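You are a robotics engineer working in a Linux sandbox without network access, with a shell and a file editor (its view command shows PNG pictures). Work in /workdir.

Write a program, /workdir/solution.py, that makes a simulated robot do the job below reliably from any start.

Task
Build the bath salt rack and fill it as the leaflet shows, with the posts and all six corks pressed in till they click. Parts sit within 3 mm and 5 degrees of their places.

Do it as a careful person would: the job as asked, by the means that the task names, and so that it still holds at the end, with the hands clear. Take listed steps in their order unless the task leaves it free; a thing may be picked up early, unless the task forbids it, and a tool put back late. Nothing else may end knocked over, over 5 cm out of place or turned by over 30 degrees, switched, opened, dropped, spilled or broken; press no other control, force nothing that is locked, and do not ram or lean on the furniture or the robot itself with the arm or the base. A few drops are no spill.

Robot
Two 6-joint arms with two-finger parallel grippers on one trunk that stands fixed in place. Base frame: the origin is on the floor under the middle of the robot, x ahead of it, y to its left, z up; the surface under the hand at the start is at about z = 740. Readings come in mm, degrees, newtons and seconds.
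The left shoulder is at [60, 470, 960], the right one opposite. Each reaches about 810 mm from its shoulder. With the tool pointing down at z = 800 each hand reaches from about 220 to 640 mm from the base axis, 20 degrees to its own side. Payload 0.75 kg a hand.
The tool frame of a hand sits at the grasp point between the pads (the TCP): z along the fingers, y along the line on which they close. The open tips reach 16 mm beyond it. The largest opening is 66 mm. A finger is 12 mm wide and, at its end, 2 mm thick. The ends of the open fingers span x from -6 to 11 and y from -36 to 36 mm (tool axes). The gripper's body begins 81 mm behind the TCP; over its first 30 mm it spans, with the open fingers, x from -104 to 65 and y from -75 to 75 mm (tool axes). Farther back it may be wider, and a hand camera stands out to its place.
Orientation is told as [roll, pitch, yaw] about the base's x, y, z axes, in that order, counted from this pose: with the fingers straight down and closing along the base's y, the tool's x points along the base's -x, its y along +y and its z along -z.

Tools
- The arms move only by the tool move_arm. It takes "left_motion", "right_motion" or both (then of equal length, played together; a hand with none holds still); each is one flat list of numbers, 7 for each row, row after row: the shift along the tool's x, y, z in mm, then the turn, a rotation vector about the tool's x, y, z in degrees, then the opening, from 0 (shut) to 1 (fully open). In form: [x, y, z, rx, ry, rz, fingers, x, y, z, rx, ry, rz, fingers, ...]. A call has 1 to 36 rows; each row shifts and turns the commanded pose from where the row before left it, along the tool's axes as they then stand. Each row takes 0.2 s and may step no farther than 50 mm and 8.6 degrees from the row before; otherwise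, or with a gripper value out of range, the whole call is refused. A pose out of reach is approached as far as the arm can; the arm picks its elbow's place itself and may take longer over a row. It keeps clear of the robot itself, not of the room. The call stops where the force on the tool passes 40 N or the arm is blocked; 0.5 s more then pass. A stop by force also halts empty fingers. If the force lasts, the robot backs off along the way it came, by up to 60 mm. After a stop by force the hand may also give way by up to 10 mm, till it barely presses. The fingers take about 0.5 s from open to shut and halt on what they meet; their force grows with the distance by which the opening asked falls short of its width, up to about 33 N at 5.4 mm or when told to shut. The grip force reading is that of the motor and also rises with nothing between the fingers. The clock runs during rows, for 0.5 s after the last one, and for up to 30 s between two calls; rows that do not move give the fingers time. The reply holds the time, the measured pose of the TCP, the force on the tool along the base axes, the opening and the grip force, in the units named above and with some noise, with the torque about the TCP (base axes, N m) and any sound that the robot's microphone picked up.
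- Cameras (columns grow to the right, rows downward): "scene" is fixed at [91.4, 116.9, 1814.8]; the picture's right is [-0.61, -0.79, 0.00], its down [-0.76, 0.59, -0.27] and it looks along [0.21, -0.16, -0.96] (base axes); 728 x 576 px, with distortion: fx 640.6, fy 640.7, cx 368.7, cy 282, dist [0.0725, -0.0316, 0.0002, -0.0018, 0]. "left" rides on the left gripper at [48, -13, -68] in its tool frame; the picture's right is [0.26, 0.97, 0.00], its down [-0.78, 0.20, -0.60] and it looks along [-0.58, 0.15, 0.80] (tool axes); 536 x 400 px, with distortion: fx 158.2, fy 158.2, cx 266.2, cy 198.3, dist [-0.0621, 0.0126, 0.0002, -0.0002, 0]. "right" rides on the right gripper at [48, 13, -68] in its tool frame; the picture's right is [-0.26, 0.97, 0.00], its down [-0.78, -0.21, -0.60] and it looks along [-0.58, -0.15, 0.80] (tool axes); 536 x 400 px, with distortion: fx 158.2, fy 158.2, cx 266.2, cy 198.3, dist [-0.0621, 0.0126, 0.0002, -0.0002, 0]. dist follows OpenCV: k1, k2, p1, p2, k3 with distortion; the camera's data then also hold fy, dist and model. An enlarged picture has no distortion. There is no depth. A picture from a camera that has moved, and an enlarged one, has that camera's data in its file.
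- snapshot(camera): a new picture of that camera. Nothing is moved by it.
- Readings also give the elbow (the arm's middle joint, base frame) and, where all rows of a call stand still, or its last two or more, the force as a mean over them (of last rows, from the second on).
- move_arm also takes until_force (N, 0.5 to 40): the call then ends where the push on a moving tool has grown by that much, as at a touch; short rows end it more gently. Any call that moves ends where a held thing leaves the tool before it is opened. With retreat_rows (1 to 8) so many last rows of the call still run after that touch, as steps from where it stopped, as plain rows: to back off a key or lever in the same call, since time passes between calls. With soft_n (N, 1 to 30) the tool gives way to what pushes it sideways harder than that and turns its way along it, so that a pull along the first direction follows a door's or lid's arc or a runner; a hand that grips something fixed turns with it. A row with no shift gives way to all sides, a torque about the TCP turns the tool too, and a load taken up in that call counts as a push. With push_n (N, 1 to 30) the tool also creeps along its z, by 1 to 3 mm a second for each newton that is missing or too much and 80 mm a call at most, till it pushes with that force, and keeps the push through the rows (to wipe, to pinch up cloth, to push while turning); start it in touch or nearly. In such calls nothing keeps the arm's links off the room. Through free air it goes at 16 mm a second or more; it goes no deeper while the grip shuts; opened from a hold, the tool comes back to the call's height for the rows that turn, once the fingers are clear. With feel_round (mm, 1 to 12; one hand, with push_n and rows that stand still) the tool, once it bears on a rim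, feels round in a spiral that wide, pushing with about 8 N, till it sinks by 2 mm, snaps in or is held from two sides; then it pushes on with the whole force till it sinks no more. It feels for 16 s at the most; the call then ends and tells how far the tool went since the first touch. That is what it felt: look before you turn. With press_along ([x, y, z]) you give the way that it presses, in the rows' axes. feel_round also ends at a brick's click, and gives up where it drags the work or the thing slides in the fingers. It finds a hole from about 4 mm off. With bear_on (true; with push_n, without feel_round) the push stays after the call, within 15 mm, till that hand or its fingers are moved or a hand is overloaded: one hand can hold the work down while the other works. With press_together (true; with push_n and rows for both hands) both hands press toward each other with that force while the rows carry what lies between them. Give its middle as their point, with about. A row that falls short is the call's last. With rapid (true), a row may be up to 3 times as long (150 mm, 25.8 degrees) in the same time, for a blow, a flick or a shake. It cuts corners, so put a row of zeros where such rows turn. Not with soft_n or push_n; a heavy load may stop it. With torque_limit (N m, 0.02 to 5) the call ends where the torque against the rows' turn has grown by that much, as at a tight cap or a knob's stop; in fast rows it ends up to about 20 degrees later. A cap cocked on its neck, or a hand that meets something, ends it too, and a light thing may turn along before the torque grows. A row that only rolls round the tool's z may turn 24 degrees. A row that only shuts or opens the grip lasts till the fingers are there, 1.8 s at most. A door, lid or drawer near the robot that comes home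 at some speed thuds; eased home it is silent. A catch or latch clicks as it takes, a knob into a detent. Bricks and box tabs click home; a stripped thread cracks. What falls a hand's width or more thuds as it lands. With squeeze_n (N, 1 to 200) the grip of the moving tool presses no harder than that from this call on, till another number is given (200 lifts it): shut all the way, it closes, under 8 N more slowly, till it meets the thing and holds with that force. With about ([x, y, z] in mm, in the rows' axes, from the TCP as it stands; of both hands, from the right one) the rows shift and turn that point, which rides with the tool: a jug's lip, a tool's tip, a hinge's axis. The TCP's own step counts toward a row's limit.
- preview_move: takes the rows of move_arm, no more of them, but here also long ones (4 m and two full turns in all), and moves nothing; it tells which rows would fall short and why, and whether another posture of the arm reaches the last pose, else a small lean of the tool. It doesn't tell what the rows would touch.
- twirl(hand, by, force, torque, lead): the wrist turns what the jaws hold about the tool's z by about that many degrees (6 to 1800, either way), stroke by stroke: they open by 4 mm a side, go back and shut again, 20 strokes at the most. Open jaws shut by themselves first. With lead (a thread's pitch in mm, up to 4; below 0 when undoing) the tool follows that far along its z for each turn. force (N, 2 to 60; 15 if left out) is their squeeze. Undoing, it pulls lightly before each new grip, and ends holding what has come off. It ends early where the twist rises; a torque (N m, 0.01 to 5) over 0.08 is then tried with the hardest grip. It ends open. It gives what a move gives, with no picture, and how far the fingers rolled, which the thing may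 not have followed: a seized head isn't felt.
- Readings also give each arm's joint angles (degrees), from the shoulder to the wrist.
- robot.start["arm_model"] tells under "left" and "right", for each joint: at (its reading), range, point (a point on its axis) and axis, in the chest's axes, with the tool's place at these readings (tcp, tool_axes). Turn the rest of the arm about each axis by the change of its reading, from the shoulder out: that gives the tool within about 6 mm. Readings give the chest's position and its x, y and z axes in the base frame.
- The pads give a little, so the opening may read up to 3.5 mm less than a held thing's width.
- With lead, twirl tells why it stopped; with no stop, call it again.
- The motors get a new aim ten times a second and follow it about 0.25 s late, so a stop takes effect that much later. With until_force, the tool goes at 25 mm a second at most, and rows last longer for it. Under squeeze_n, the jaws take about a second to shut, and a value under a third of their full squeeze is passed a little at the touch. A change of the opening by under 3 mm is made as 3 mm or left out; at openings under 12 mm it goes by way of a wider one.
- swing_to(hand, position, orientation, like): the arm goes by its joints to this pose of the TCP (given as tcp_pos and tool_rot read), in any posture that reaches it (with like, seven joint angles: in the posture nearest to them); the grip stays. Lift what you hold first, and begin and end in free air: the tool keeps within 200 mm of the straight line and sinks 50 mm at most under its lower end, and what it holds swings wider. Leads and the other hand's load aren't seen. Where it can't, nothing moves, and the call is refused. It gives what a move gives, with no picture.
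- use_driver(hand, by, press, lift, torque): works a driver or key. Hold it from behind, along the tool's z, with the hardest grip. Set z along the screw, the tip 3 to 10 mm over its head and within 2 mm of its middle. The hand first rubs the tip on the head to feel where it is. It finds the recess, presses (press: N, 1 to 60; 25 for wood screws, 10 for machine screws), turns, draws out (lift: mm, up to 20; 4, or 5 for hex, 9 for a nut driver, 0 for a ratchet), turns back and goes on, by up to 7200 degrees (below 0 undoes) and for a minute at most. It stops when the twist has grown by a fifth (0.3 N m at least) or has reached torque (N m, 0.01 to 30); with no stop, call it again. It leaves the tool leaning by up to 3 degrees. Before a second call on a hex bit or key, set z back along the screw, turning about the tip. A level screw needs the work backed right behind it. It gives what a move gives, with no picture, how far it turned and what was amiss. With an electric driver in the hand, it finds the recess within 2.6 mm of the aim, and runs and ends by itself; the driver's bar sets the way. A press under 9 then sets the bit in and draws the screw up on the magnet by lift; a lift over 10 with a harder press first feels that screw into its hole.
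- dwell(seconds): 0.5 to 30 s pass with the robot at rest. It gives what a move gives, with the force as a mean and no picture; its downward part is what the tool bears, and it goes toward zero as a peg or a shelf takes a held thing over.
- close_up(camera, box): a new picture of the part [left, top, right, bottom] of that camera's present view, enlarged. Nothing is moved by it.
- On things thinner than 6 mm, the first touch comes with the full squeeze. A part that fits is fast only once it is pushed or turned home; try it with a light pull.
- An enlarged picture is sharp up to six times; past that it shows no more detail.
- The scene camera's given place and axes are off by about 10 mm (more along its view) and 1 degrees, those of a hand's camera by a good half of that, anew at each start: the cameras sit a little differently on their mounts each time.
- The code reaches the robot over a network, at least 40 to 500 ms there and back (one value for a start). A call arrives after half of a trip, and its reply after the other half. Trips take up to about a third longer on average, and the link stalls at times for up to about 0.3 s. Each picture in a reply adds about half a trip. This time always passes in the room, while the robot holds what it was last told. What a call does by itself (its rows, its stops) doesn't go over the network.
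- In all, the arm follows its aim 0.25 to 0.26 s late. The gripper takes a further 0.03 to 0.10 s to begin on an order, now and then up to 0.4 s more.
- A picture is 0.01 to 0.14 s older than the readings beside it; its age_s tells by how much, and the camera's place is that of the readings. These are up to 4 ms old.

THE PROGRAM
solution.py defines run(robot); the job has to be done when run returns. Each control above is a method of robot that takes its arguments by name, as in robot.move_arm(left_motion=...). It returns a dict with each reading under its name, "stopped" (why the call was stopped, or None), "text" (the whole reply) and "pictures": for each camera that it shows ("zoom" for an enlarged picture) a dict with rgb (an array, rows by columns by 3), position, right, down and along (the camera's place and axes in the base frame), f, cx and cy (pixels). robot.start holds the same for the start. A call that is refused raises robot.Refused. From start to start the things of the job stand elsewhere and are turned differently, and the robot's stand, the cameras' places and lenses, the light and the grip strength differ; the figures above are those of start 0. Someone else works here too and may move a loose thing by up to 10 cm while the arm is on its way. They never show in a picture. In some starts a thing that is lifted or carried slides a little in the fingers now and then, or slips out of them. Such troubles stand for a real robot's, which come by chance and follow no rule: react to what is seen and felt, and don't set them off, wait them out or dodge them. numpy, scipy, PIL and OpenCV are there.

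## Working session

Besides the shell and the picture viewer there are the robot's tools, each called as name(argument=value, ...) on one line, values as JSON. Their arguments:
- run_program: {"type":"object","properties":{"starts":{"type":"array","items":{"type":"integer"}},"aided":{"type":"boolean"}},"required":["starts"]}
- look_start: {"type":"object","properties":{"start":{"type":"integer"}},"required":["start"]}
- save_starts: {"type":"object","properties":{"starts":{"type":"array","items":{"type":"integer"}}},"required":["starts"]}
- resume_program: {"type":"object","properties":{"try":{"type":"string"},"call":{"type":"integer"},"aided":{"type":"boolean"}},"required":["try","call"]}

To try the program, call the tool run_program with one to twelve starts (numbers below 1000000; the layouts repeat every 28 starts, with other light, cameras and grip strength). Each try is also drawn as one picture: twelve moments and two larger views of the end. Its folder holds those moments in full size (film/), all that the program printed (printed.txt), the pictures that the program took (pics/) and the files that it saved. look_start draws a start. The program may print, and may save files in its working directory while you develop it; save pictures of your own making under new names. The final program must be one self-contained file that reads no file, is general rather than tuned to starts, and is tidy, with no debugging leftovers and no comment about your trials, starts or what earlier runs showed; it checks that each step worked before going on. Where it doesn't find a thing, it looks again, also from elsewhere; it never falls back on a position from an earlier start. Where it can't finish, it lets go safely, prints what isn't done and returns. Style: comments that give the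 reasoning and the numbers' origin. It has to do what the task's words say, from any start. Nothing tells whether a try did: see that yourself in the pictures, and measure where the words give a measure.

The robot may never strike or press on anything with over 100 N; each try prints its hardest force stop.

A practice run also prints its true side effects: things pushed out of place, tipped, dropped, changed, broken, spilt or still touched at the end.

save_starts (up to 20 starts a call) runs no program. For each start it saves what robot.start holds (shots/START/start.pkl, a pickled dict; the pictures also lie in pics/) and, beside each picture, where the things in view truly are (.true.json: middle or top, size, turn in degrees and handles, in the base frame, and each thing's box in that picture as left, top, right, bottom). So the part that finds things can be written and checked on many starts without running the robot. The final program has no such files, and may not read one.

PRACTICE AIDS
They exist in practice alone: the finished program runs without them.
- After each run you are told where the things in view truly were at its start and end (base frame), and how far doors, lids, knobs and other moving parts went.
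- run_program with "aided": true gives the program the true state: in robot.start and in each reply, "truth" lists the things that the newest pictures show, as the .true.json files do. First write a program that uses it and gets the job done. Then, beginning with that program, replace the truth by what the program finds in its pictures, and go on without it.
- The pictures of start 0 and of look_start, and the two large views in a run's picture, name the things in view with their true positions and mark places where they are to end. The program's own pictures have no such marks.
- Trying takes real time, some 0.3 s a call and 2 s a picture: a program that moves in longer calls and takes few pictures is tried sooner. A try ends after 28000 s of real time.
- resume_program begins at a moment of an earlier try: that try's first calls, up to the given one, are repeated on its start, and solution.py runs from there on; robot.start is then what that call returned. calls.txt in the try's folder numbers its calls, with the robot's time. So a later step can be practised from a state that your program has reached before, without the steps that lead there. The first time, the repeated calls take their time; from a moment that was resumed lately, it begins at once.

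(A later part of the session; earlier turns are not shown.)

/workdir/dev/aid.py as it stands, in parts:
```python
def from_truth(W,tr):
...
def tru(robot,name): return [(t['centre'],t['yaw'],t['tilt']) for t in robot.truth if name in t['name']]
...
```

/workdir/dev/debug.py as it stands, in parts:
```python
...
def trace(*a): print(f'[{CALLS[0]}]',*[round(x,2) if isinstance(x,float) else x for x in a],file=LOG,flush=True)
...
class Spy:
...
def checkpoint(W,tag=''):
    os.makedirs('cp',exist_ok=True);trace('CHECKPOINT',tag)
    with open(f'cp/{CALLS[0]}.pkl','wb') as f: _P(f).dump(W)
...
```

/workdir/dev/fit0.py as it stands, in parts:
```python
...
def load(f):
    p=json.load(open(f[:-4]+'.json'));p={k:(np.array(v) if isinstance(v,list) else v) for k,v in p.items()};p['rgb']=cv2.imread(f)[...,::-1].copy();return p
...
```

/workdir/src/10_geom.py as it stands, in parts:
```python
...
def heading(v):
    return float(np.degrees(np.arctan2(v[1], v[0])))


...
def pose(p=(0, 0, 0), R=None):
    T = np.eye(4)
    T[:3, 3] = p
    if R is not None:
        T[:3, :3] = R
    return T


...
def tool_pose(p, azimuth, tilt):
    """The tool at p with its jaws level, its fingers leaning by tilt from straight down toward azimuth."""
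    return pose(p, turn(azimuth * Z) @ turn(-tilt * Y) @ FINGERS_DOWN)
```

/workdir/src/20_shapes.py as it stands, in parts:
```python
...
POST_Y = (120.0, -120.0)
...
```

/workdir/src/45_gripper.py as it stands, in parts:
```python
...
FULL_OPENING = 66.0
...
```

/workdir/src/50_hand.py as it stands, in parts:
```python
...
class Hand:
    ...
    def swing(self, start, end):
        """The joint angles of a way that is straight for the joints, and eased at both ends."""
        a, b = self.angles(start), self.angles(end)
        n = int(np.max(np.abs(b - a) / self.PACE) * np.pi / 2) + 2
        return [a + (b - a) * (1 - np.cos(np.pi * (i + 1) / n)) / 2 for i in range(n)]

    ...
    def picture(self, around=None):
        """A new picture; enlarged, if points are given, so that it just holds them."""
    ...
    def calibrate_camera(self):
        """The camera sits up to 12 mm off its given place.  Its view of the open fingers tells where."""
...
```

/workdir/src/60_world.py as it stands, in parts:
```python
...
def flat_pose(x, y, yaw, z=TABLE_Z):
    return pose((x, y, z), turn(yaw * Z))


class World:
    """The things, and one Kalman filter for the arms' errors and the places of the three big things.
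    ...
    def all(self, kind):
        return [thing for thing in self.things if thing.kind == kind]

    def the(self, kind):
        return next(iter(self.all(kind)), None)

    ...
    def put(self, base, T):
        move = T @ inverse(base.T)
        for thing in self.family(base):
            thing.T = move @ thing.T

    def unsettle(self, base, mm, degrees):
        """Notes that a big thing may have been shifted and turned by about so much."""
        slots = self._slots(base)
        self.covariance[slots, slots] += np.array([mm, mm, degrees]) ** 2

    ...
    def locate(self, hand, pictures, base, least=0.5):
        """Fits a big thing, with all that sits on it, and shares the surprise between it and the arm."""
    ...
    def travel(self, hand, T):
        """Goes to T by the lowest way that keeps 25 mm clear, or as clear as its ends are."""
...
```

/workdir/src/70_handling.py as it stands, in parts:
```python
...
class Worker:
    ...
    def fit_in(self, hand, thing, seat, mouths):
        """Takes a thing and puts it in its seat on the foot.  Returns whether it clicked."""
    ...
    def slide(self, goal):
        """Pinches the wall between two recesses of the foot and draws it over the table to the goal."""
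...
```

```bash
cd /workdir && cat src/50_hand.py src/60_world.py
```

```text
class Trouble(Exception):
    """A step did not work out; whoever catches this looks again and tries anew."""


class Hand:
    """One arm with its gripper and camera.  Poses are true ones: the readings, put right by the errors."""
    STIFFNESS = np.radians([43, 265, 227, 10.4, 37, 10.4]) * 1000   # N mm a degree: this arm type's servo gains
    FRICTION = np.array([0.25, 0.7, 0.4, 0.45, 0.3, 0.4])           # degrees by which a joint trails its aim
    PACE = np.array([6, 6, 7, 14, 10, 14])                          # most degrees a row, in free air
    MOST_STRETCH = 597.0                                            # shoulder to wrist; straight at 606

    def __init__(self, robot, side):
        self.robot, self.side = robot, side
        self.sign = 1 if side == 'left' else -1
        self.link = Linkage(robot.start['arm_model'][side], np.array(robot.start['chest position']))
        self.errors = np.zeros(18)              # of the joints' zeros, of the shoulder's pose, and what is left
        self.sag = np.zeros(6)                  # how far each joint must be aimed off to bear its weight
        self.held, self.grip = None, None       # a thing, and its pose in the tool frame
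        self.heard = ''
        self._read(robot.start)
        self.command, self.opening = self.reading.copy(), self.width
        self.lens = Picture(robot.start['pictures'][side])
        self.mount = self.given_mount = inverse(self.reading) @ self.lens.T
        self.body = np.concatenate([lattice(part, 16) for part in BODY_PARTS]
                                   + [lattice(CAMERA_BOX, 13) + self.mount[1, 3] * Y])

    # ---- where the hand is

    def _read(self, reply):
        roll, pitch, yaw = reply[self.side + '_tool_rot']
        self.width = reply[self.side + '_gripper_width']
        self.force = np.array(reply[self.side + '_ft_force'])
        self.update(pose(reply[self.side + '_tcp_pos'], turn(yaw * Z) @ turn(pitch * Y) @ turn(roll * X) @ FINGERS_DOWN))

    def update(self, reading=None):
        self.reading = self.reading if reading is None else reading
        self.base = nudged(pose(self.link.shoulder), self.errors[6:12]) @ pose(-self.link.shoulder)
        self.q = self.link.angles(self.reading)
        self.T = self.pose_at(self.q)
        if self.held:
            self.held.T = self.T @ self.grip

    def pose_at(self, q):
        return nudged(self.base @ self.link.forward(q + self.errors[:6]), self.errors[12:])

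    def _as_built(self, T):
        return inverse(self.base) @ nudged(T, -self.errors[12:])

    def angles(self, T):
        return self.link.angles(self._as_built(T)) - self.errors[:6]

    def sensitivity(self):
        """How the tool shifts and turns with each of the errors."""
        J, base = self.link.jacobian(self.q), np.eye(6)
        base[:3, 3:] = np.radians(np.cross(np.eye(3), self.T[:3, 3] - self.link.shoulder)).T
        return np.c_[np.r_[np.radians(J[:3]), J[3:]], base, np.eye(6)]

    def spare_reach(self, T):
        return self.MOST_STRETCH - self.link.stretch(self._as_built(T))

    def drawn_in(self, T):
        """T, moved toward the shoulder if it is out of reach."""
        wrist = apply(T, -self.link.hand * Z)
        return shifted(T, unit(wrist - self.link.shoulder) * min(0, self.spare_reach(T) - 4))

    def awkwardness(self, T):
        """0 for an easy posture; infinite out of reach, near a joint's end, or with the wrist straight."""
        spare = self.spare_reach(T)
        if not 0 < spare < 370:
            return np.inf
        q = self.angles(T)
        if np.any(q < self.link.limits[:, 0] + 10) or np.any(q > self.link.limits[:, 1] - 10) or q[4] < 16:
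            return np.inf
        return (max(0, 12 - spare) / 8 + max(0, 35 - q[4]) / 10 + max(0, abs(q[3]) - 45) / 60
                + max(0, abs(q[5]) - 100) / 100)

    # ---- moving

    def _play(self, commands):
        """Sends commanded poses, one a row, and raises Trouble if the arm stops early."""
        rows, last = [], self.command
        for T in commands:
            step = inverse(last) @ T
            shift, spin = step[:3, 3], turn_of(step)
            n = int(max(norm(shift) / 48, norm(spin) / 8.3)) + 1
            rows += [[*(turn(-spin * i / n) @ shift / n), *(spin / n), self.opening / FULL_OPENING] for i in range(n)]
            last = T
        self.command = last
        for first in range(0, len(rows), 36):
            flat = [float(v) for row in rows[first:first + 36] for v in row]
            reply = self.robot.move_arm(**{self.side + '_motion': flat})
            self._read(reply)
            self.heard += ' '.join(line for line in reply['text'].splitlines() if line.startswith('heard'))
            if reply['stopped'] or 'commanded pose is now' in reply['text']:
                self.command = self.reading.copy()
                raise Trouble(f"the {self.side} arm stopped: {reply['stopped'] or 'a row fell short'}")

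    def aim(self, aims):
        """Plays joint aims, one set a row, with the sag on top."""
        self._play([self.link.forward(q + self.sag) for q in aims])

    def run(self, path, free=True):
        """Follows joint angles, one set a row.  Each aim leads its joint by what friction takes away."""
        last, way, aims = self.q, np.zeros(6), []
        for q in path:
            moves = np.abs(q - last) > 0.1
            way, last = np.where(moves, np.sign(q - last), way), np.where(moves, q, last)
            aims.append(q + way * self.FRICTION)
        # At the end the lead is taken back, so that nothing creeps while a picture is taken.
        self.aim(aims + [aims[-1]] * 2 + [path[-1]])
        if free:
            self.sag += 0.6 * np.clip(path[-1] - self.q, -1.5, 1.5)

    def line(self, start, end, speed):
        """The joint angles of a straight way, at that many mm a second."""
        step = difference(end, start)
        n = int(max(norm(step[:3]), 3 * norm(step[3:])) / (0.2 * speed)) + 1
        return [self.angles(nudged(start, step * (i + 1) / n)) for i in range(n)]

    def swing(self, start, end):
        """The joint angles of a way that is straight for the joints, and eased at both ends."""
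        a, b = self.angles(start), self.angles(end)
        n = int(np.max(np.abs(b - a) / self.PACE) * np.pi / 2) + 2
        return [a + (b - a) * (1 - np.cos(np.pi * (i + 1) / n)) / 2 for i in range(n)]

    def glide(self, T, speed=50.0, free=True):
        self.run(self.line(self.T, T, speed), free)

    def tremble(self, path, first=1.7, last=0.7):
        """Follows the path with a tremor that just breaks the joints' friction, so none sticks short."""
        sizes = np.linspace(first, last, len(path)) * (-1) ** np.arange(len(path))
        self.aim([q + size * self.FRICTION for q, size in zip(path, sizes)] + [path[-1]])

    def settle(self, T, points, within=0.8):
        """Goes to T and corrects until the points (tool frame) are that near their aims; in height, twice as far."""
        if norm(difference(T, self.T)[:3]) > 4:
            self.glide(T)
        q = self.angles(T)
        for gain in (0.8, 0.5, 0.4, 0.4):
            miss = apply(T, points) - apply(self.T, points)
            trace('    settle', miss.ravel(), difference(T, self.T)[3:], self.sag)
            if np.linalg.norm(miss * (1, 1, 0.5), axis=-1).max() < within:
                return
            self.tremble([q] * 8)
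            self.sag += gain * np.clip(q - self.q, -1.5, 1.5)
        trace('    settle', (apply(T, points) - apply(self.T, points)).ravel(), 'gave up')

    def bear(self, T, point, force):
        """Stays at T and bears with a force (N) at a point of the tool: each joint is aimed off by its share.

        Aiming the tool straight on instead would push sideways too, since the arm is softer some ways.
        """
        q = self.angles(T)
        give = self.link.jacobian(q, apply(self.link.forward(q), point))[:3].T @ force / self.STIFFNESS
        now = self.link.angles(self.command) - self.sag
        goal = q + give + np.clip(give / self.FRICTION, -1, 1) * self.FRICTION
        self.aim([now + (goal - now) * share for share in (0.35, 0.7, 1, 1)])

    def relax(self):
        """Takes the load off the joints where they stand."""
        self.aim([self.q] * 2)

    def open_to(self, opening):
        self.opening = float(np.clip(opening, 0, FULL_OPENING))
        self._play([self.command] * 3)

    # ---- looking

    def picture(self, around=None):
        """A new picture; enlarged, if points are given, so that it just holds them."""
        if around is None:
            data = self.robot.snapshot(camera=self.side)['pictures'][self.side]
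        else:
            self.lens.T, size = self.T @ self.mount, self.lens.size
            pixels = np.clip(self.lens.project(around), 0, size)
            low, high = pixels.min(axis=0), pixels.max(axis=0)
            half = size / 2 * np.clip(np.max((high - low + 12) / size), 1 / 5, 0.6)
            middle = np.clip((low + high) / 2, half, size - half)
            box = [int(v) for v in np.r_[middle - half, middle + half]]
            data = self.robot.close_up(camera=self.side, box=box)['pictures']['zoom']
        picture = Picture(data)
        self.update(picture.T @ inverse(self.given_mount))
        picture.T = self.T @ self.mount
        picture.blind = finger_mask(picture, self.T, self.width, 1.5)
        return picture

    def calibrate_camera(self):
        """The camera sits up to 12 mm off its given place.  Its view of the open fingers tells where."""
        tips = np.concatenate([finger_points([(0, 0, 24), (16, 14, -20), (-18, 0, -25)], self.width, s) for s in (1, -1)])
        pictures = [self.picture(), self.picture(apply(self.T, tips))]
        for picture in pictures:
            picture.T, picture.blind = self.given_mount, 0 * picture.blind
        spread = np.diag([4.5, 4.5, 4.5, 0.35, 0.35, 0.35])
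        fit = max((Fit(pictures, [finger_outline(self.width)], [], self.given_mount[:3, 3], spread) for _ in range(5)),
                  key=lambda fit: fit.match)
        trace('mount', self.side, fit.match, fit.spread @ fit.state)
        if fit.match > 0.65:
            self.mount = inverse(fit.move) @ self.given_mount
        return fit.match > 0.65


# ----------------------------------------------------------------------------------------------
# What is known of the table.
# ----------------------------------------------------------------------------------------------
def flat_pose(x, y, yaw, z=TABLE_Z):
    return pose((x, y, z), turn(yaw * Z))


class World:
    """The things, and one Kalman filter for the arms' errors and the places of the three big things.

    The big things lie flat on the table, so every sight of one also tells the camera's tilt and height.
    """
    # The task gives a hand's error as some millimetres and 2 to 6 degrees.  Fits from many postures put
    # the degrees in the wrist's zeros and the millimetres in the shoulder's place, and leave about 1 mm.
    ARM_DOUBT = np.array([0.5, 0.4, 0.4, 2.2, 2.2, 2.2] + [5, 5, 3, 0.2, 0.2, 0] + [1.0, 1.0, 1.0, 0.25, 0.25, 0.2])

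    def __init__(self, robot):
        self.hands = [Hand(robot, 'left'), Hand(robot, 'right')]
        self.left, self.right = self.hands
        self.things = []
        self.covariance = np.diag(np.r_[self.ARM_DOUBT, self.ARM_DOUBT, np.zeros(9)] ** 2)
        self.last_look = {hand: hand.reading for hand in self.hands}

    def all(self, kind):
        return [thing for thing in self.things if thing.kind == kind]

    def the(self, kind):
        return next(iter(self.all(kind)), None)

    def family(self, base):
        return [thing for thing in self.things if thing is base or thing.on is base]

    def besides(self, things):
        return [thing for thing in self.things if thing not in things]

    def _slots(self, owner):
        if owner in self.hands:
            return 18 * self.hands.index(owner) + np.arange(18)
        return 36 + 3 * ON_TABLE.index(owner.kind) + np.arange(3)

    def put(self, base, T):
        move = T @ inverse(base.T)
        for thing in self.family(base):
            thing.T = move @ thing.T

    def unsettle(self, base, mm, degrees):
        """Notes that a big thing may have been shifted and turned by about so much."""
        slots = self._slots(base)
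        self.covariance[slots, slots] += np.array([mm, mm, degrees]) ** 2

    def _forget_posture(self, hand):
        """The last six errors hold only near the posture in which they were seen."""
        travel = difference(hand.reading, self.last_look[hand])
        self.last_look[hand] = hand.reading
        keep, slots = np.exp(-0.02 - norm(travel[:3]) / 300 - norm(travel[3:]) / 60), self._slots(hand)[12:]
        self.covariance[slots] *= keep
        self.covariance[:, slots] *= keep
        self.covariance[slots, slots] += (1 - keep ** 2) * self.ARM_DOUBT[12:] ** 2
        return (keep - 1) * hand.errors[12:]

    def locate(self, hand, pictures, base, least=0.5):
        """Fits a big thing, with all that sits on it, and shares the surprise between it and the arm."""
        self._correct(hand, pictures, np.r_[np.zeros(12), self._forget_posture(hand)])
        seen_from, pivot = hand.T, hand.T[:3, 3]
        A = np.zeros((6, len(self.covariance)))
        A[:, self._slots(hand)] = -hand.sensitivity()
        A[:, self._slots(base)] = np.c_[np.eye(6)[:, :2], np.r_[np.radians(np.cross(Z, pivot - base.T[:3, 3])), Z]]
        family, before, best, covariance = self.family(base), base.T, None, self.covariance
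        # If it isn't where it was left, it was pushed: the arm's errors don't jump.
        for mm, degrees in ((0, 0), (2.5, 1), (7, 3)):
            wider = covariance.copy()
            wider[self._slots(base), self._slots(base)] += np.array([mm, mm, degrees]) ** 2
            fit = Fit(pictures, family, self.besides(family), pivot, np.linalg.cholesky(A @ wider @ A.T))
            self.put(base, before)
            if fit.count > 30 and fit.match > (best.match + 0.04 if best else least):
                best, self.covariance = fit, wider
            if best and best.match > 0.72:
                break
        trace('  locate', hand.side, base.name, round((best or fit).match, 2), int(fit.count), best and best.spread @ best.state, best and np.linalg.norm(best.spread, axis=1))
        if best is None:
            show(pictures[-1], family, self.besides(family), 'lost')
            return False
        S = A @ self.covariance @ A.T
        gain = self.covariance @ A.T @ np.linalg.inv(S)
        change = gain @ best.spread @ best.state
        self.covariance += gain @ (best.doubt - S) @ gain.T
        for big in self.things:
            if big.kind in ON_TABLE:
                dx, dy, dyaw = change[self._slots(big)]
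                self.put(big, flat_pose(big.T[0, 3] + dx, big.T[1, 3] + dy, heading(big.T[:, 0]) + dyaw))
        for each in self.hands:
            self._correct(each, pictures if each is hand else [], change[self._slots(each)])
        # The filter is linear; what it leaves over is taken up here, so that the camera sees the thing as fitted.
        exact = base.T @ inverse(best.move @ before) @ seen_from
        self._correct(hand, pictures, np.r_[np.zeros(12), difference(exact, hand.T)])
        show(pictures[-1], family, self.besides(family), base.kind)
        return True

    @staticmethod
    def _correct(hand, pictures, change):
        before = hand.T
        hand.errors += change
        hand.update()
        for picture in pictures:
            picture.T = hand.T @ inverse(before) @ picture.T

    def refine(self, pictures, thing, spread, pivot=None, axes=None, tries=3):
        """Fits one small thing; spread is along the axes, by default its own.  A poor fit leaves it where it was."""
        before, best = thing.T, None
        spread = np.kron(np.eye(2), thing.T[:3, :3] if axes is None else axes) @ np.diag(spread)
        pivot = thing.middle if pivot is None else pivot
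        for _ in range(tries):
            fit = Fit(pictures, [thing], self.besides([thing]), pivot, spread)
            thing.T = before
            if best is None or fit.match > best.match:
                best = fit
            if best.match > 0.75:
                break
        thing.T = best.move @ before
        trace('  refine', thing.name, round(best.match, 2), int(best.count), best.spread @ best.state, np.sqrt(np.diag(best.doubt)))
        show(pictures[-1], [thing], self.besides([thing]), thing.kind)
        found = best.match > 0.45 and best.count > 12
        thing.T = thing.T if found else before
        return found

    # ---- room to move

    def room_behind(self, points):
        """How far points are from the strangers behind the boards, which are kept clear of as a whole.

        The leaflet starts 2 cm behind the boards and leans back by 30 degrees; beside it, past the
        cork board, stand things up to 16 cm high, a hand's width back.
        """
        board = self.the('cork board')
        x = points[:, 0] - board.T[0, 3] - 100
        y, z = points[:, 1] - board.T[1, 3], points[:, 2] - TABLE_Z
        return np.minimum(np.maximum(0.87 * (15 - x) + 0.5 * z, 75 - y), np.maximum(60 - x, z - 165))

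    def clearance(self, hand, T, width, skip=(), load=False):
        """The least gap between the gripper at T (with its load, if asked) and anything else, up to 40 mm."""
        parts = [finger_points(FINGER_CLOUD, width, side) for side in (1, -1)]
        if load and hand.held:
            parts.append(apply(hand.grip, hand.held.shape.fixed[::4, 0]))
        points = apply(T, np.concatenate(parts + [hand.body]))
        gaps = np.minimum(points[:, 2] - TABLE_Z, self.room_behind(points))
        for thing in self.things:
            if thing is not hand.held and thing not in skip:
                near = np.sum((points - thing.middle) ** 2, axis=1) < (thing.shape.radius + 45) ** 2
                if near.any():
                    gaps[near] = np.minimum(gaps[near], thing.shape.distance(apply(inverse(thing.T), points[near])))
        gaps[-len(hand.body):] -= 6                 # the body is known less well than the fingers
        return min(40.0, float(gaps.min()))

    def travel(self, hand, T):
        """Goes to T by the lowest way that keeps 25 mm clear, or as clear as its ends are."""
        start, width = hand.T, max(hand.width, hand.opening)
        ends = [self.clearance(hand, end, width, load=True) for end in (start, T)]
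        best = None
        for up, down in sorted(((a, b) for a in (0, 40, 80, 130, 190) for b in (0, 40, 80, 130, 190)), key=sum):
            high = [hand.drawn_in(shifted(end, rise * Z)) if rise else end for end, rise in ((start, up), (T, down))]
            legs = [hand.line(start, high[0], 120) if up else [], hand.swing(*high),
                    hand.line(high[1], T, 120) if down else []]
            path, short = sum(legs, []), 0.0
            if min(q[4] for q in path) < min(10, hand.q[4] - 2) or np.abs(np.diff([hand.q] + path, axis=0)).max() > 30:
                continue
            for q in path:
                at = hand.pose_at(q)
                # The faster the arm, the more it cuts corners; near the ends it is slow.
                need = min([25.0] + [gap - 1 + 0.25 * norm(at[:2, 3] - end[:2, 3]) for gap, end in zip(ends, (start, T))])
                short = max(short, need - self.clearance(hand, at, width, load=True))
                if best and short >= best[0]:
                    break
            if best is None or short < best[0]:
                best = short, path, up, down
            if short <= 0:
                break
        if best is None or best[0] > 12:
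            raise Trouble(f'the {hand.side} arm has no free way')
        trace(' travel', hand.side, T[:3, 3], best[0], best[2:], len(best[1]), hand.angles(T),
              hand.held and max(angle_between((hand.pose_at(q) @ hand.grip)[:3, 2], Z) for q in best[1]))
        hand.run(best[1])
```

```bash
cd /workdir && cat src/70_handling.py; cat dev/debug.py dev/aid.py dev/fit0.py mk.sh exp/e10.py exp/e11.py
```

```text
# ----------------------------------------------------------------------------------------------
# Taking things and putting them in.
# ----------------------------------------------------------------------------------------------
PAD = np.array([PAD_X, 0, 8.0])                 # the point between the pads that a thing's axis goes through
ALL_ROUND = tuple(range(0, 360, 15))
# For each kind: the width gripped, the height of the grip on it, the ways round, and how far it is lifted out.
GRIPS = {'post': (2 * POST_R, 46.0, ALL_ROUND, 35), 'tube': (2 * TUBE_R, 101.0, ALL_ROUND, 50),
         'cork': (2 * CORK_R, 22.0, ALL_ROUND, 35), 'rail': (RAIL_SIZE[0], 9.0, (90, 270), 35)}
ROOM = 6.0                                      # between each open finger and the thing


def grasp_pose(thing_pose, point, spin, lean):
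    """The tool with its pads round a point of a thing, leaning from the thing's axis toward spin."""
    return thing_pose @ tool_pose(point, spin, lean) @ pose(-PAD)


def around(thing, margin):
    """The corners of a box round a thing, for framing it."""
    points = apply(thing.T, thing.shape.fixed[:, 0])
    return lattice(np.c_[points.min(axis=0) - margin, points.max(axis=0) + margin], 1e3)


class Worker:
    def __init__(self, world):
        self.world = world

    # ---- choosing a grip

    def easiest(self, hand, poses, width, rise, skip):
        """Of some tool poses, the one that is easiest to come straight down to, and its cost."""
        costs = [max(hand.awkwardness(T), hand.awkwardness(shifted(T, rise * Z))) for T in poses]
        best = np.inf, None
        for i in np.argsort(costs):
            if costs[i] >= best[0]:
                break
            # Brushing what lies right under the tips does no harm, so the lowest test is 3 mm up.
            gap = 40.0
            for up in np.r_[3, 10, np.arange(20, rise + 1, 15)]:
                gap = min(gap, self.world.clearance(hand, shifted(poses[i], up * Z), width, skip) - 0.1 * min(up - 3, 40))
                if gap < 1.5:
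                    break
            cost = costs[i] + max(0, 8 - gap) ** 2 / 10
            if gap >= 1.5 and cost < best[0]:
                best = cost, poses[i]
        return best

    def plan(self, hand, thing, goals, rise, point=None):
        """The cost of moving a thing to one of the goal poses, the tool's pose at both ends, and the goal.

        The hand leans the same way to the thing at both ends.  A lean of 20 degrees shows the thing best;
        more is needed to reach far, and a negative one has the camera on top.
        """
        width, height, spins, lift = GRIPS[thing.kind]
        point, best = height * Z if point is None else point, (np.inf, None, None, None)
        leans = {lean: abs(lean - 20) / 20 if lean >= 0 else 1.5 - lean / 25 for lean in range(-75, 80, 5)}
        for lean in sorted(leans, key=leans.get):
            if leans[lean] >= best[0]:
                break
            ends = [(self.easiest(hand, [grasp_pose(goal, point, spin, lean) for spin in spins], width + 8, rise,
                                  [thing]), goal) for goal in goals]
            (cost, end), goal = min(ends, key=lambda e: e[0][0])
            if cost + leans[lean] < best[0]:
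                more, start = self.easiest(hand, [grasp_pose(thing.T, point, spin, lean) for spin in spins],
                                           width + 2 * ROOM, lift + 15, [thing])
                if cost + more + leans[lean] < best[0]:
                    best = cost + more + leans[lean], start, end, goal
        trace('plan', thing.name, hand.side, best[0], *([angle_between(-best[1][:3, 2], thing.axis), heading(best[1][:3, 2]), heading(best[2][:3, 2]), hand.angles(best[1]), hand.angles(best[2])] if best[1] is not None else []))
        return best

    # ---- taking

    def check_place(self, hand, thing):
        """Looks whether a thing is where it is thought to be, and measures it there."""
        world = self.world
        pictures = [hand.picture(around(thing, 40))]
        if thing.on and not world.locate(hand, pictures, thing.on):
            pictures.insert(0, hand.picture())
            if not world.locate(hand, pictures, thing.on):
                raise Trouble(f'the {thing.on.name} is not where it was')
        if not world.refine(pictures, thing, [1.5, 1.5, 0.3, 0.5, 0.5, 1.0], axes=np.eye(3)):
            raise Trouble(f'the {thing.name} is not where it was')

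    def take(self, hand, thing, T):
        width, _, _, lift = GRIPS[thing.kind]
        grip = inverse(T) @ thing.T
        hand.opening = width + 2 * ROOM
        self.world.travel(hand, shifted(T, (lift + 10) * Z))
        self.check_place(hand, thing)
        hand.settle(shifted(thing.T @ inverse(grip), 18 * Z), PAD, 2.0)
        hand.settle(thing.T @ inverse(grip), PAD, 1.2)
        self.check_place(hand, thing)
        trace('  off by', apply(inverse(hand.T) @ thing.T @ inverse(grip), PAD) - PAD)
        hand.open_to(0)
        trace('  width', hand.width)
        if not width - 4 < hand.width < width + 1.5:
            hand.open_to(width + 2 * ROOM)
            hand.glide(shifted(hand.T, lift * Z))
            raise Trouble(f'the fingers missed the {thing.name}')
        hand.held, hand.grip, base, thing.on = thing, inverse(hand.T) @ thing.T, thing.on, None
        # The pads draw the thing's axis into their middle plane.
        hand.grip[1, 3] -= apply(hand.grip, apply(inverse(grip), PAD))[1]
        hand.update()
        hand.glide(shifted(hand.T, lift * Z), 30, free=False)
        if base:
            self.world.unsettle(base, 0.5, 0.2)

    # ---- putting in

    def watch(self, hand, seat, wide=False):
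        """Measures the foot, and the load in the fingers, which may have slid or swung there."""
        world, thing, foot = self.world, hand.held, self.world.the('foot')
        pictures = [hand.picture()] if wide else []
        pictures.append(hand.picture(np.r_[around(thing, 12), apply(foot.T @ seat, lattice([(-20, 20)] * 3, 40))]))
        if not world.locate(hand, pictures, foot):
            raise Trouble('the foot is not where it was')
        # Gravity pulls it along its axis, and it can swing about the line between the pads.
        axes = np.c_[np.cross(hand.T[:3, 1], thing.axis), hand.T[:3, 1], thing.axis]
        if not world.refine(pictures, thing, [1.0, 0.4, 2.5, 1.0, 2.5, 0.5], apply(hand.T, PAD), axes):
            raise Trouble(f'the {thing.name} is not seen in the fingers')
        hand.grip = inverse(hand.T) @ thing.T
        trace('  at', self.offset(hand, seat), thing.axis * 57.3, 'grip', apply(inverse(hand.grip), PAD))

    def offset(self, hand, seat):
        return hand.held.T[:3, 3] - (self.world.the('foot').T @ seat)[:3, 3]

    def over(self, hand, seat, like, up, aside=(0, 0, 0)):
        """The tool pose nearest to like that holds the load square, that far above its seat."""
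        home = self.world.the('foot').T @ seat
        R = turn_between(like[:3, :3] @ hand.grip[:3, 2], Z) @ like[:3, :3]
        if hand.held.kind == 'rail':
            R = turn(wrap(heading(home[:, 0]) - heading(R @ hand.grip[:3, 0]), 180) * Z) @ R
        return pose(home[:3, 3] + up * Z + aside - R @ hand.grip[:3, 3], R)

    def enter(self, hand, seat, like, mouth, look=True):
        """Lowers the load till its end is in the hole whose mouth is that far above the seat."""
        ends = apply(hand.grip, [(0, y, 0) for y in POST_Y] if hand.held.kind == 'rail' else [(0, 0, 0)])
        side = unit(like[:3, 1] * (1, 1, 0))
        ahead = np.cross(side, Z)
        # The picture tells depth less well than side, so the search goes first along the line of sight.
        for i, (a, b) in enumerate(((0, 0), (0, 0), (1, 0), (-1, 0), (0, 1), (0, -1), (2, 0), (-2, 0))):
            aside = 1.1 * (a * ahead + b * side)
            if look or i:
                self.watch(hand, seat)
            hand.settle(self.over(hand, seat, like, mouth + 4, aside), ends, 0.7)
            hand.tremble(hand.line(*[self.over(hand, seat, like, mouth + up, aside) for up in (4, -7)], 5), 1.3, 1.1)
            trace('  enter', i, self.offset(hand, seat) - mouth * Z, hand.force)
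            self.world.unsettle(self.world.the('foot'), 0.5, 0.2)
            if self.offset(hand, seat)[2] < mouth - 3:
                return
            hand.glide(self.over(hand, seat, like, mouth + 7), free=False)
        raise Trouble(f'the {hand.held.name} does not find its hole')

    def press_home(self, hand, seat, like):
        """Presses the load straight down, harder and harder, till it clicks."""
        hand.heard, tip, lean = '', hand.grip[:3, 3], np.zeros(3)
        aside = self.offset(hand, seat) * (1, 1, 0)
        for force in range(4, 34, 3):
            hand.bear(self.over(hand, seat, like, self.offset(hand, seat)[2], aside + lean), tip, -force * Z)
            trace('  press', force, self.offset(hand, seat), hand.held.axis * 57.3, hand.force, hand.width)
            if 'snap' in hand.heard or self.offset(hand, seat)[2] < -5:
                break
            lean += 0.7 * (aside - self.offset(hand, seat)) * (1, 1, 0)
        hand.relax()
        return 'snap' in hand.heard

    def let_go(self, hand, rise=45):
        width = GRIPS[hand.held.kind][0]
        hand.held = None
        hand.open_to(width + 8)
        hand.glide(hand.drawn_in(shifted(hand.T, rise * Z)), free=False)

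    def fit_in(self, hand, thing, seat, mouths):
        """Takes a thing and puts it in its seat on the foot.  Returns whether it clicked."""
        world, foot = self.world, self.world.the('foot')
        cost, start, like, _ = self.plan(hand, thing, [foot.T @ seat], mouths[0] + 20)
        if start is None:
            raise Trouble(f'no way to grip the {thing.name}')
        self.take(hand, thing, start)
        world.travel(hand, self.over(hand, seat, like, mouths[0] + 20))
        self.watch(hand, seat, wide=True)
        hand.settle(self.over(hand, seat, like, mouths[0] + 9), hand.grip[:3, 3], 2.0)
        checkpoint(self, 'over ' + thing.name)
        for mouth in mouths:
            self.enter(hand, seat, like, mouth)
        if thing.kind in ('post', 'cork'):
            clicked = self.press_home(hand, seat, like)
        else:
            clicked = False
            hand.tremble(hand.line(hand.T, self.over(hand, seat, like, 0), 8), 1.2, 0.8)
        self.let_go(hand)
        thing.T, thing.on = foot.T @ seat, foot
        world.unsettle(foot, 1.0, 0.4)
        return clicked

    # ---- sliding the foot

    def slide(self, goal):
        """Pinches the wall between two recesses of the foot and draws it over the table to the goal."""
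        world, foot, options = self.world, self.world.the('foot'), []
        for hand in world.hands:
            for y in np.convolve(TUBE_Y, (0.5, 0.5), 'valid'):
                for spin in (0, 180):
                    for lean in range(0, 45, 5):
                        # The tips' lower corners go 5.5 mm down into the recesses, which are 8 deep.
                        tips = (0, y, FOOT_SIZE[2] - 5.5 + 4.9 * np.sin(np.radians(lean)))
                        grip = tool_pose(tips, spin, lean) @ pose((-PAD_X, 0, -TIP_Z))
                        cost = max(hand.awkwardness(shifted(T @ grip, up * Z)) for T in (foot.T, goal) for up in (0, 40))
                        options.append((cost + abs(y) / 72 + abs(lean - 10) / 15, hand, grip))
        for cost, hand, grip in sorted(options, key=lambda option: option[0]):
            if cost == np.inf:
                raise Trouble('the foot is out of reach')
            if min(world.clearance(hand, T @ grip, 28, [foot]) for T in (foot.T, goal)) > 5:
                break
        hand.opening, tips = 27, (PAD_X, 0, TIP_Z)
        world.travel(hand, shifted(foot.T @ grip, 45 * Z))
        if not world.locate(hand, [hand.picture()], foot):
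            raise Trouble('the foot is not where it was')
        hand.settle(shifted(foot.T @ grip, 12 * Z), tips, 1.5)
        hand.settle(foot.T @ grip, tips, 1.5)
        hand.open_to(0)
        trace('slide', hand.side, cost, hand.width)
        if 7 < hand.width < 14:
            grip, aim = inverse(foot.T) @ hand.T, goal
            hand.glide(aim @ grip, free=False)
            # The soft arm lags behind its aim by the foot's drag, so the aim is moved on by what is missing.
            for _ in range(4):
                miss = difference(goal, hand.T @ inverse(grip)) * (1, 1, 0, 0, 0, 1)
                trace('  miss', miss)
                if norm(miss[:2]) < 3 and abs(miss[5]) < 1.5:
                    break
                aim = nudged(aim, miss)
                hand.tremble([hand.angles(aim @ grip)] * 6, 1.2, 0.8)
            now = hand.T @ inverse(grip)
            world.put(foot, flat_pose(now[0, 3], now[1, 3], heading(now[:, 0])))
            hand.relax()
        hand.open_to(24)
        hand.glide(hand.drawn_in(shifted(hand.T, 60 * Z)), free=False)
        world.unsettle(foot, 3, 2)
        if not world.locate(hand, [hand.picture()], foot):
            raise Trouble('the foot is not where it was left')


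import os,pickle
np.set_printoptions(suppress=True,linewidth=220,precision=1)
LOG=open('log.txt','w'); NSHOW=[0]; CALLS=[0]
def trace(*a): print(f'[{CALLS[0]}]',*[round(x,2) if isinstance(x,float) else x for x in a],file=LOG,flush=True)
def show(pic,things,others,tag):
    s=1.5;im=cv2.resize(pic.rgb[...,::-1].astype(np.uint8),None,fx=s,fy=s,interpolation=cv2.INTER_CUBIC)
    e=Edges(pic,things,others) if things else None
    if e and e.count:
        o,st=e.nearest(1.5)
        for p,a,b in zip(e.pixels,o,st):
            cv2.circle(im,tuple(int(v) for v in ((p+.5)*s-.5)*4),4,(0,255,0) if b>.25 and abs(a)<1 else (255,80,0),-1,cv2.LINE_AA,2)
    os.makedirs('v',exist_ok=True);NSHOW[0]+=1
    cv2.imwrite(f'v/{CALLS[0]:04d}_{NSHOW[0]%100:02d}_{tag.replace(" ","")}.jpg',im,[cv2.IMWRITE_JPEG_QUALITY,85])
class Spy:
    def __init__(s,r): s.r=r;s.start=r.start;s.Refused=r.Refused;s.truth=r.start.get('truth')
    def __getattr__(s,n):
        def f(**k):
            CALLS[0]+=1;x=getattr(s.r,n)(**k)
            if 'truth' in x: s.truth=x['truth']
            t=[l for l in x['text'].splitlines() if not l.startswith(('left','right','chest','time','stops so','taken')) and 'times; it has' not in l]
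            if t: trace('      ROBOT:',' | '.join(t))
            return x
        return f
import sys,types
def _reg():
    m=sys.modules.setdefault(Hand.__module__,types.ModuleType(Hand.__module__))
    for k,v in list(globals().items()):
        if isinstance(v,type) and not hasattr(m,k): setattr(m,k,v)
class _P(pickle.Pickler):
    def persistent_id(s,o):
        if isinstance(o,Spy): return 'robot'
        if isinstance(o,type) and globals().get(o.__name__) is o: return o.__name__
def checkpoint(W,tag=''):
    os.makedirs('cp',exist_ok=True);trace('CHECKPOINT',tag)
    with open(f'cp/{CALLS[0]}.pkl','wb') as f: _P(f).dump(W)
def restore(robot,run,n):
    class U(pickle.Unpickler):
        def persistent_load(s,i): return robot if i=='robot' else globals()[i]
    CALLS[0]=n
    return U(open(f'/workdir/runs/{run}/cp/{n}.pkl','rb')).load()
def from_truth(W,tr):
    kinds={'salt rack foot':'foot','rack rail':'rail','salt tube':'tube','rack post':'post','tube cork':'cork'}
    T=[]
    for t in tr:
        k=kinds.get(t['name'])
        if k and not t['tilt']: T.append(Thing(k,flat_pose(*t['centre'][:2],t['yaw']+90,t['foot_top_z'][0])))
    cb=Thing('cork board',[w for w in T if w.kind=='rail'][0].T@pose(-np.array(RAIL_ON_BOARD)));cb.T[2,3]=740
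    u=[w for w in T if w.kind=='tube'];tb=Thing('tube board',pose(np.r_[np.mean([w.T[:2,3] for w in u],0),740],u[0].T[:3,:3]))
    for w in T:
        if w.kind=='tube': w.on=tb
        elif w.T[2,3]>745: w.on=cb
    W.things=T+[cb,tb]
    for k in ON_TABLE: W.unsettle(W.the(k),1,.5)
def tru(robot,name): return [(t['centre'],t['yaw'],t['tilt']) for t in robot.truth if name in t['name']]
def jmove(h,T):
    a,b=h.q,h.angles(T);n=int(np.abs((b-a)/[4,4,4,8,7,8]).max())+1
    h.run([a+(b-a)*(i+1)/n for i in range(n)])
import glob
for f in ['10_geom','20_shapes','30_vision','40_kin']: exec(open(f'/workdir/src/{f}.py').read())
import json,pickle,sys,time
sys.path.insert(0,'/workdir/dev')
from mont import mont
np.set_printoptions(suppress=True,linewidth=200,precision=2)
def load(f):
    p=json.load(open(f[:-4]+'.json'));p={k:(np.array(v) if isinstance(v,list) else v) for k,v in p.items()};p['rgb']=cv2.imread(f)[...,::-1].copy();return p
def draw(pic,things,others=(),s=2):
    im=cv2.resize(pic.rgb[...,::-1].astype(np.uint8),None,fx=s,fy=s,interpolation=cv2.INTER_CUBIC)
    e=Edges(pic,things,others)
    if e.count:
        o,st=e.nearest(1.5)
        for p,a,b in zip(e.pixels,o,st):
            cv2.circle(im,tuple(int(v) for v in ((p+.5)*s-.5)*4),4,(0,255,0) if b>.25 and abs(a)<1 else (255,80,0),-1,cv2.LINE_AA,2)
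    return im
def true_things(tr):
    W=[]
    for t in tr:
        c=np.array(t['centre'],float);R=turn((t['yaw']+90)*Z)
        k={'salt rack foot':'foot','rack rail':'rail','salt tube':'tube','rack post':'post','tube cork':'cork'}.get(t['name'])
        if k and not t['tilt']: W.append(Thing(k,pose([c[0],c[1],t['foot_top_z'][0]],R)))
    r=[w for w in W if w.kind=='rail'];u=[w for w in W if w.kind=='tube']
    if r: W.append(Thing('cork board',r[0].T@pose(-np.array(RAIL_ON_BOARD))))
    if len(u)==6: W.append(Thing('tube board',pose(np.r_[np.mean([w.T[:2,3] for w in u],0),740],u[0].T[:3,:3])))
    return W
#!/bin/bash
# mk.sh EXPERIMENT : library + debugging + experiment -> solution.py
cat src/[1-8]*.py dev/debug.py dev/aid.py exp/$1.py > solution.py; python3 -m py_compile solution.py
def run(robot):
    robot=Spy(robot);W=World(robot);from_truth(W,robot.truth);R,L=W.right,W.left;K=Worker(W)
    foot,cb,tb=W.the('foot'),W.the('cork board'),W.the('tube board')
    for h,b in ((L,tb),(R,cb)):
        W.travel(h,tool_pose([b.T[0,3]-90,b.T[1,3]-h.sign*90,1030],-h.sign*15,0));h.calibrate_camera()
        p=h.picture();W.locate(h,[p],b);W.locate(h,[p],foot);trace(h.errors)
        W.travel(h,tool_pose([260,h.sign*500,1040],0,0))
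    K.slide(flat_pose(cb.T[0,3]-88,foot.T[1,3]+(18 if abs(cb.T[1,3]+355)<3 else 0),0));trace(foot.T[:3,3],tru(robot,'foot'))
    W.travel(L,tool_pose([260,500,1040],0,0))
    for post,y in zip(sorted(W.all('post'),key=lambda p:p.T[0,3]),POST_Y):
        trace('POST',K.fit_in(R,post,pose((0,y,8.5)),[11]),tru(robot,'post'),tru(robot,'foot'),R.errors)
    checkpoint(K,'posts')
    K.fit_in(R,W.the('rail'),pose((0,0,74.5)),[18]);trace('RAIL',tru(robot,'rail'),tru(robot,'foot'))
    W.travel(R,tool_pose([260,-500,1040],0,0))
    checkpoint(K,'rail')
    for t,y in zip(W.all('tube')[:2],(-18,-54)):
        K.fit_in(L,t,pose((0,y,11.5)),[73,8]);trace('TUBE',tru(robot,'salt tube'),tru(robot,'foot'),L.errors)
    W.travel(L,tool_pose([260,500,1040],0,0))
    checkpoint(K,'tubes')
    for t,y in zip([c for c in W.all('cork') if c.on][:2],(-18,-54)):
        trace('CORK',K.fit_in(R,t,pose((0,y,110.5)),[11]),tru(robot,'cork'),tru(robot,'foot'))
def run(robot):
    robot=Spy(robot);W=World(robot);from_truth(W,robot.truth);R,L=W.right,W.left
    cb,tb=W.the('cork board'),W.the('tube board');out={'truth':robot.truth}
    def keep(h,name,p): out[name]=dict(rgb=p.rgb.astype(np.uint8),T=p.T,focal=p.focal,centre=p.centre,dist=p.dist,blind=p.blind>.5,q=h.q,tool=h.T)
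    for h,b in ((L,tb),(R,cb)):
        h.run(h.swing(h.T,tool_pose([370,h.sign*180,1060],0,-3)));h.calibrate_camera()
        p=h.picture();keep(h,h.side+'0',p);W.locate(h,[p],b)
        if h is L:
            W.travel(h,tool_pose([b.T[0,3]-130,b.T[1,3]-30,960],0,10))
            p=h.picture(np.concatenate([around(t,25) for t in W.all('tube')]));W.locate(h,[p],b);keep(h,'tubes',p)
            W.travel(h,tool_pose([260,500,1040],0,0))
        else:
            box=lattice([(-150,140),(-150,200),(0,25)],1e3)
            for i,(x,y,az,tilt) in enumerate(((-25,25,0,-14),(-110,-10,10,5))):
                W.travel(h,tool_pose([b.T[0,3]+x,b.T[1,3]+y,990],az,tilt))
                p=h.picture(apply(b.T,box));W.locate(h,[p],b);keep(h,f'corks{i}',p)
    out['things']=[(t.kind,t.T) for t in W.things]
    pickle.dump(out,open('sv.pkl','wb'))
```

View /workdir/start0/pics/000_scene.png

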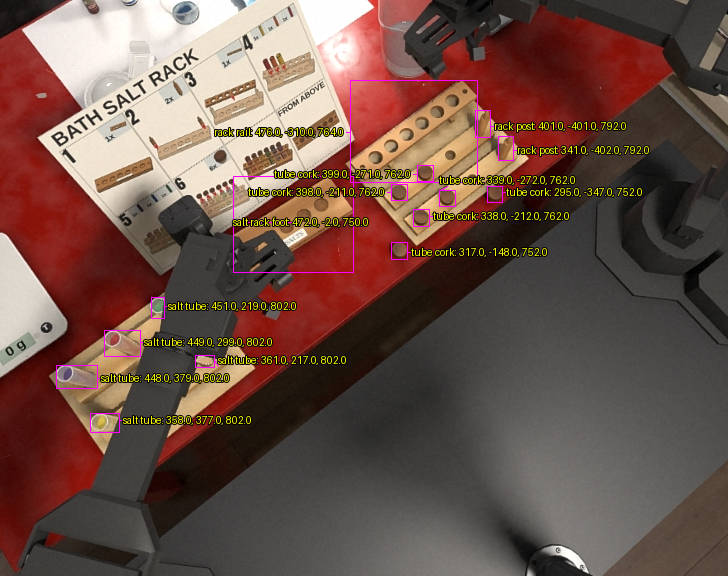

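```bash
cd /workdir && python3 - <<'E'
import re
s=open('src/50_hand.py').read()
s=s.replace("self.command, self.opening = self.reading.copy(), self.width","self.command, self.opening = self.reading.copy(), FULL_OPENING")
open('src/50_hand.py','w').write(s)
E
cat > exp/e12.py <<'E'
import traceback
def refind(W,robot,h):
    h.picture()
    for t in robot.truth:
        if t['name']=='salt rack foot':
            W.put(W.the('foot'),flat_pose(*t['centre'][:2],t['yaw']+90));W.unsettle(W.the('foot'),1,.5)
def body(robot):
    W=World(robot);from_truth(W,robot.truth);R,L=W.right,W.left;K=Worker(W)
    foot,cb,tb=W.the('foot'),W.the('cork board'),W.the('tube board')
    for h,b in ((L,tb),(R,cb)):
        h.run(h.swing(h.T,tool_pose([370,h.sign*180,1060],0,-3)));h.calibrate_camera()
        p=h.picture();W.locate(h,[p],b);W.locate(h,[p],foot);trace(h.errors)
        W.travel(h,tool_pose([260,h.sign*500,1040],0,0))
    yaw=round(heading(foot.T[:,0])/180)*180
    goal=flat_pose(cb.T[0,3]-88,(cb.T[1,3]+tb.T[1,3])/2+20,yaw)
    for i in range(3):
        try:
            K.slide(goal);break
        except Trouble as e:
            trace('TROUBLE',e)
            refind(W,robot,R)
            for h in W.hands: W.travel(h,tool_pose([260,h.sign*500,1040],0,0))
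    trace('FOOT',foot.T[:3,3],goal[:3,3],tru(robot,'foot'))
    W.travel(L,tool_pose([260,500,1040],0,0))
    checkpoint(K,'foot')
    s=1 if abs(yaw)<90 else -1
    for post,y in zip(sorted(W.all('post'),key=lambda p:p.T[0,3]),POST_Y):
        trace('POST',K.fit_in(R,post,pose((0,s*y,8.5)),[11]),tru(robot,'post'),tru(robot,'foot'),R.errors)
    checkpoint(K,'posts')
    K.fit_in(R,W.the('rail'),pose((0,0,74.5)),[18]);trace('RAIL',tru(robot,'rail'),tru(robot,'foot'))
    W.travel(R,tool_pose([260,-500,1040],0,0))
    checkpoint(K,'rail')
    for t,y in zip(W.all('tube')[:2],(-18,-54)):
        K.fit_in(L,t,pose((0,s*y,11.5)),[73,8]);trace('TUBE',tru(robot,'salt tube'),tru(robot,'foot'),L.errors)
    W.travel(L,tool_pose([260,500,1040],0,0))
    checkpoint(K,'tubes')
    for t,y in zip([c for c in W.all('cork') if c.on][:2],(-18,-54)):
        trace('CORK',K.fit_in(R,t,pose((0,s*y,110.5)),[11]),tru(robot,'cork'),tru(robot,'foot'))
def run(robot):
    try: body(Spy(robot))
    except Exception as e:
        trace(traceback.format_exc());print('ended',repr(e)[:80])
E
./mk.sh e12 && python3 - <<'E'
import json,glob
for s in range(28):
    tr=json.load(open(glob.glob(f'/workdir/shots/{s}/pics/*scene*.true.json')[0]))
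    tr=tr if isinstance(tr,list) else tr.get('things',tr)
    f=[t for t in tr if t['name']=='salt rack foot'];c=[t for t in tr if 'cork' in t['name']]
    print(s,[(f0['centre'][:2],round(f0['yaw'])) for f0 in f],len(c),[(int(t['centre'][0]),int(t['centre'][1]),int(t['tilt'])) for t in c if t['centre'][2]<758])
E
```

```text
0 [([472.0, -2.0], -94)] 6 [(295, -347, 0), (317, -148, 0)]
1 [([421.0, -59.0], -91)] 6 [(257, -419, 0), (255, -343, 0), (256, -233, 0), (335, -191, 68)]
2 [([366.0, -118.0], -91)] 6 [(290, -255, 0), (257, -342, 0), (259, -471, 0)]
3 [([376.0, -10.0], 89)] 6 [(242, -327, 90), (280, -145, 0), (256, -232, 0)]
4 [([446.0, -1.0], -83)] 6 [(306, -201, 0), (357, -143, 90), (304, -311, 0)]
5 [([513.0, -114.0], -85)] 6 [(393, -243, 0), (355, -362, 0), (359, -440, 0)]
6 [([370.0, -94.0], -115)] 7 [(254, -469, 0), (368, -414, 0)]
7 [([446.0, -8.0], -94)] 6 [(305, -200, 0), (339, -145, 0)]
8 [([549.0, -40.0], -88)] 6 [(409, -284, 0), (407, -438, 0), (414, -191, 0), (636, -330, 0)]
9 [([468.0, 80.0], -83)] 6 [(371, -61, 0)]
10 [([496.0, -62.0], -91)] 6 [(360, -190, 90), (356, -355, 0), (586, -318, 0), (410, -208, 0)]
11 [([537.0, -9.0], -81)] 6 [(444, -137, 0), (404, -265, 0)]
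12 [([554.0, 38.0], -94)] 6 [(409, -328, 0), (466, -105, 0), (409, -188, 0)]
13 [([379.0, -47.0], -71)] 6 [(257, -348, 0), (260, -246, 0), (246, -435, 90), (368, -175, 180)]
14 [([401.0, -52.0], 135)] 6 [(358, -194, 90), (307, -378, 0)]
15 [([442.0, 98.0], 65)] 6 [(358, -136, 0), (358, -277, 0), (356, -78, 0)]
16 [([449.0, -114.0], 81)] 6 [(358, -375, 0), (354, -465, 0)]
17 [([483.0, 32.0], -86)] 6 [(360, -317, 0), (381, -106, 0), (356, -269, 0)]
18 [([503.0, 36.0], -91)] 6 [(360, -110, 0), (344, -244, 90), (417, -110, 0)]
19 [([471.0, -65.0], -92)] 7 [(292, -251, 90), (308, -373, 0), (315, -187, 0), (310, -423, 0), (420, -355, 0)]
20 [([520.0, -19.0], -63)] 7 [(398, -312, 68), (408, -377, 0), (520, -305, 0)]
21 [([536.0, -59.0], -102)] 7 [(395, -370, 90), (419, -199, 0), (520, -355, 0)]
22 [([492.0, -68.0], -88)] 6 [(406, -173, 180), (354, -318, 0), (357, -414, 0)]
23 [([385.0, -111.0], -90)] 6 [(256, -389, 0), (293, -256, 0)]
24 [([540.0, -60.0], -90)] 6 [(406, -315, 0), (409, -197, 0)]
25 [([544.0, -52.0], -100)] 6 [(410, -406, 0), (423, -199, 0), (404, -320, 0)]
26 [([355.0, 49.0], 127)] 6 [(278, -113, 0), (259, -334, 0), (257, -164, 0)]
27 [([475.0, -23.0], -86)] 6 [(342, -223, 90), (354, -279, 0), (383, -159, 0), (358, -346, 0)]
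```

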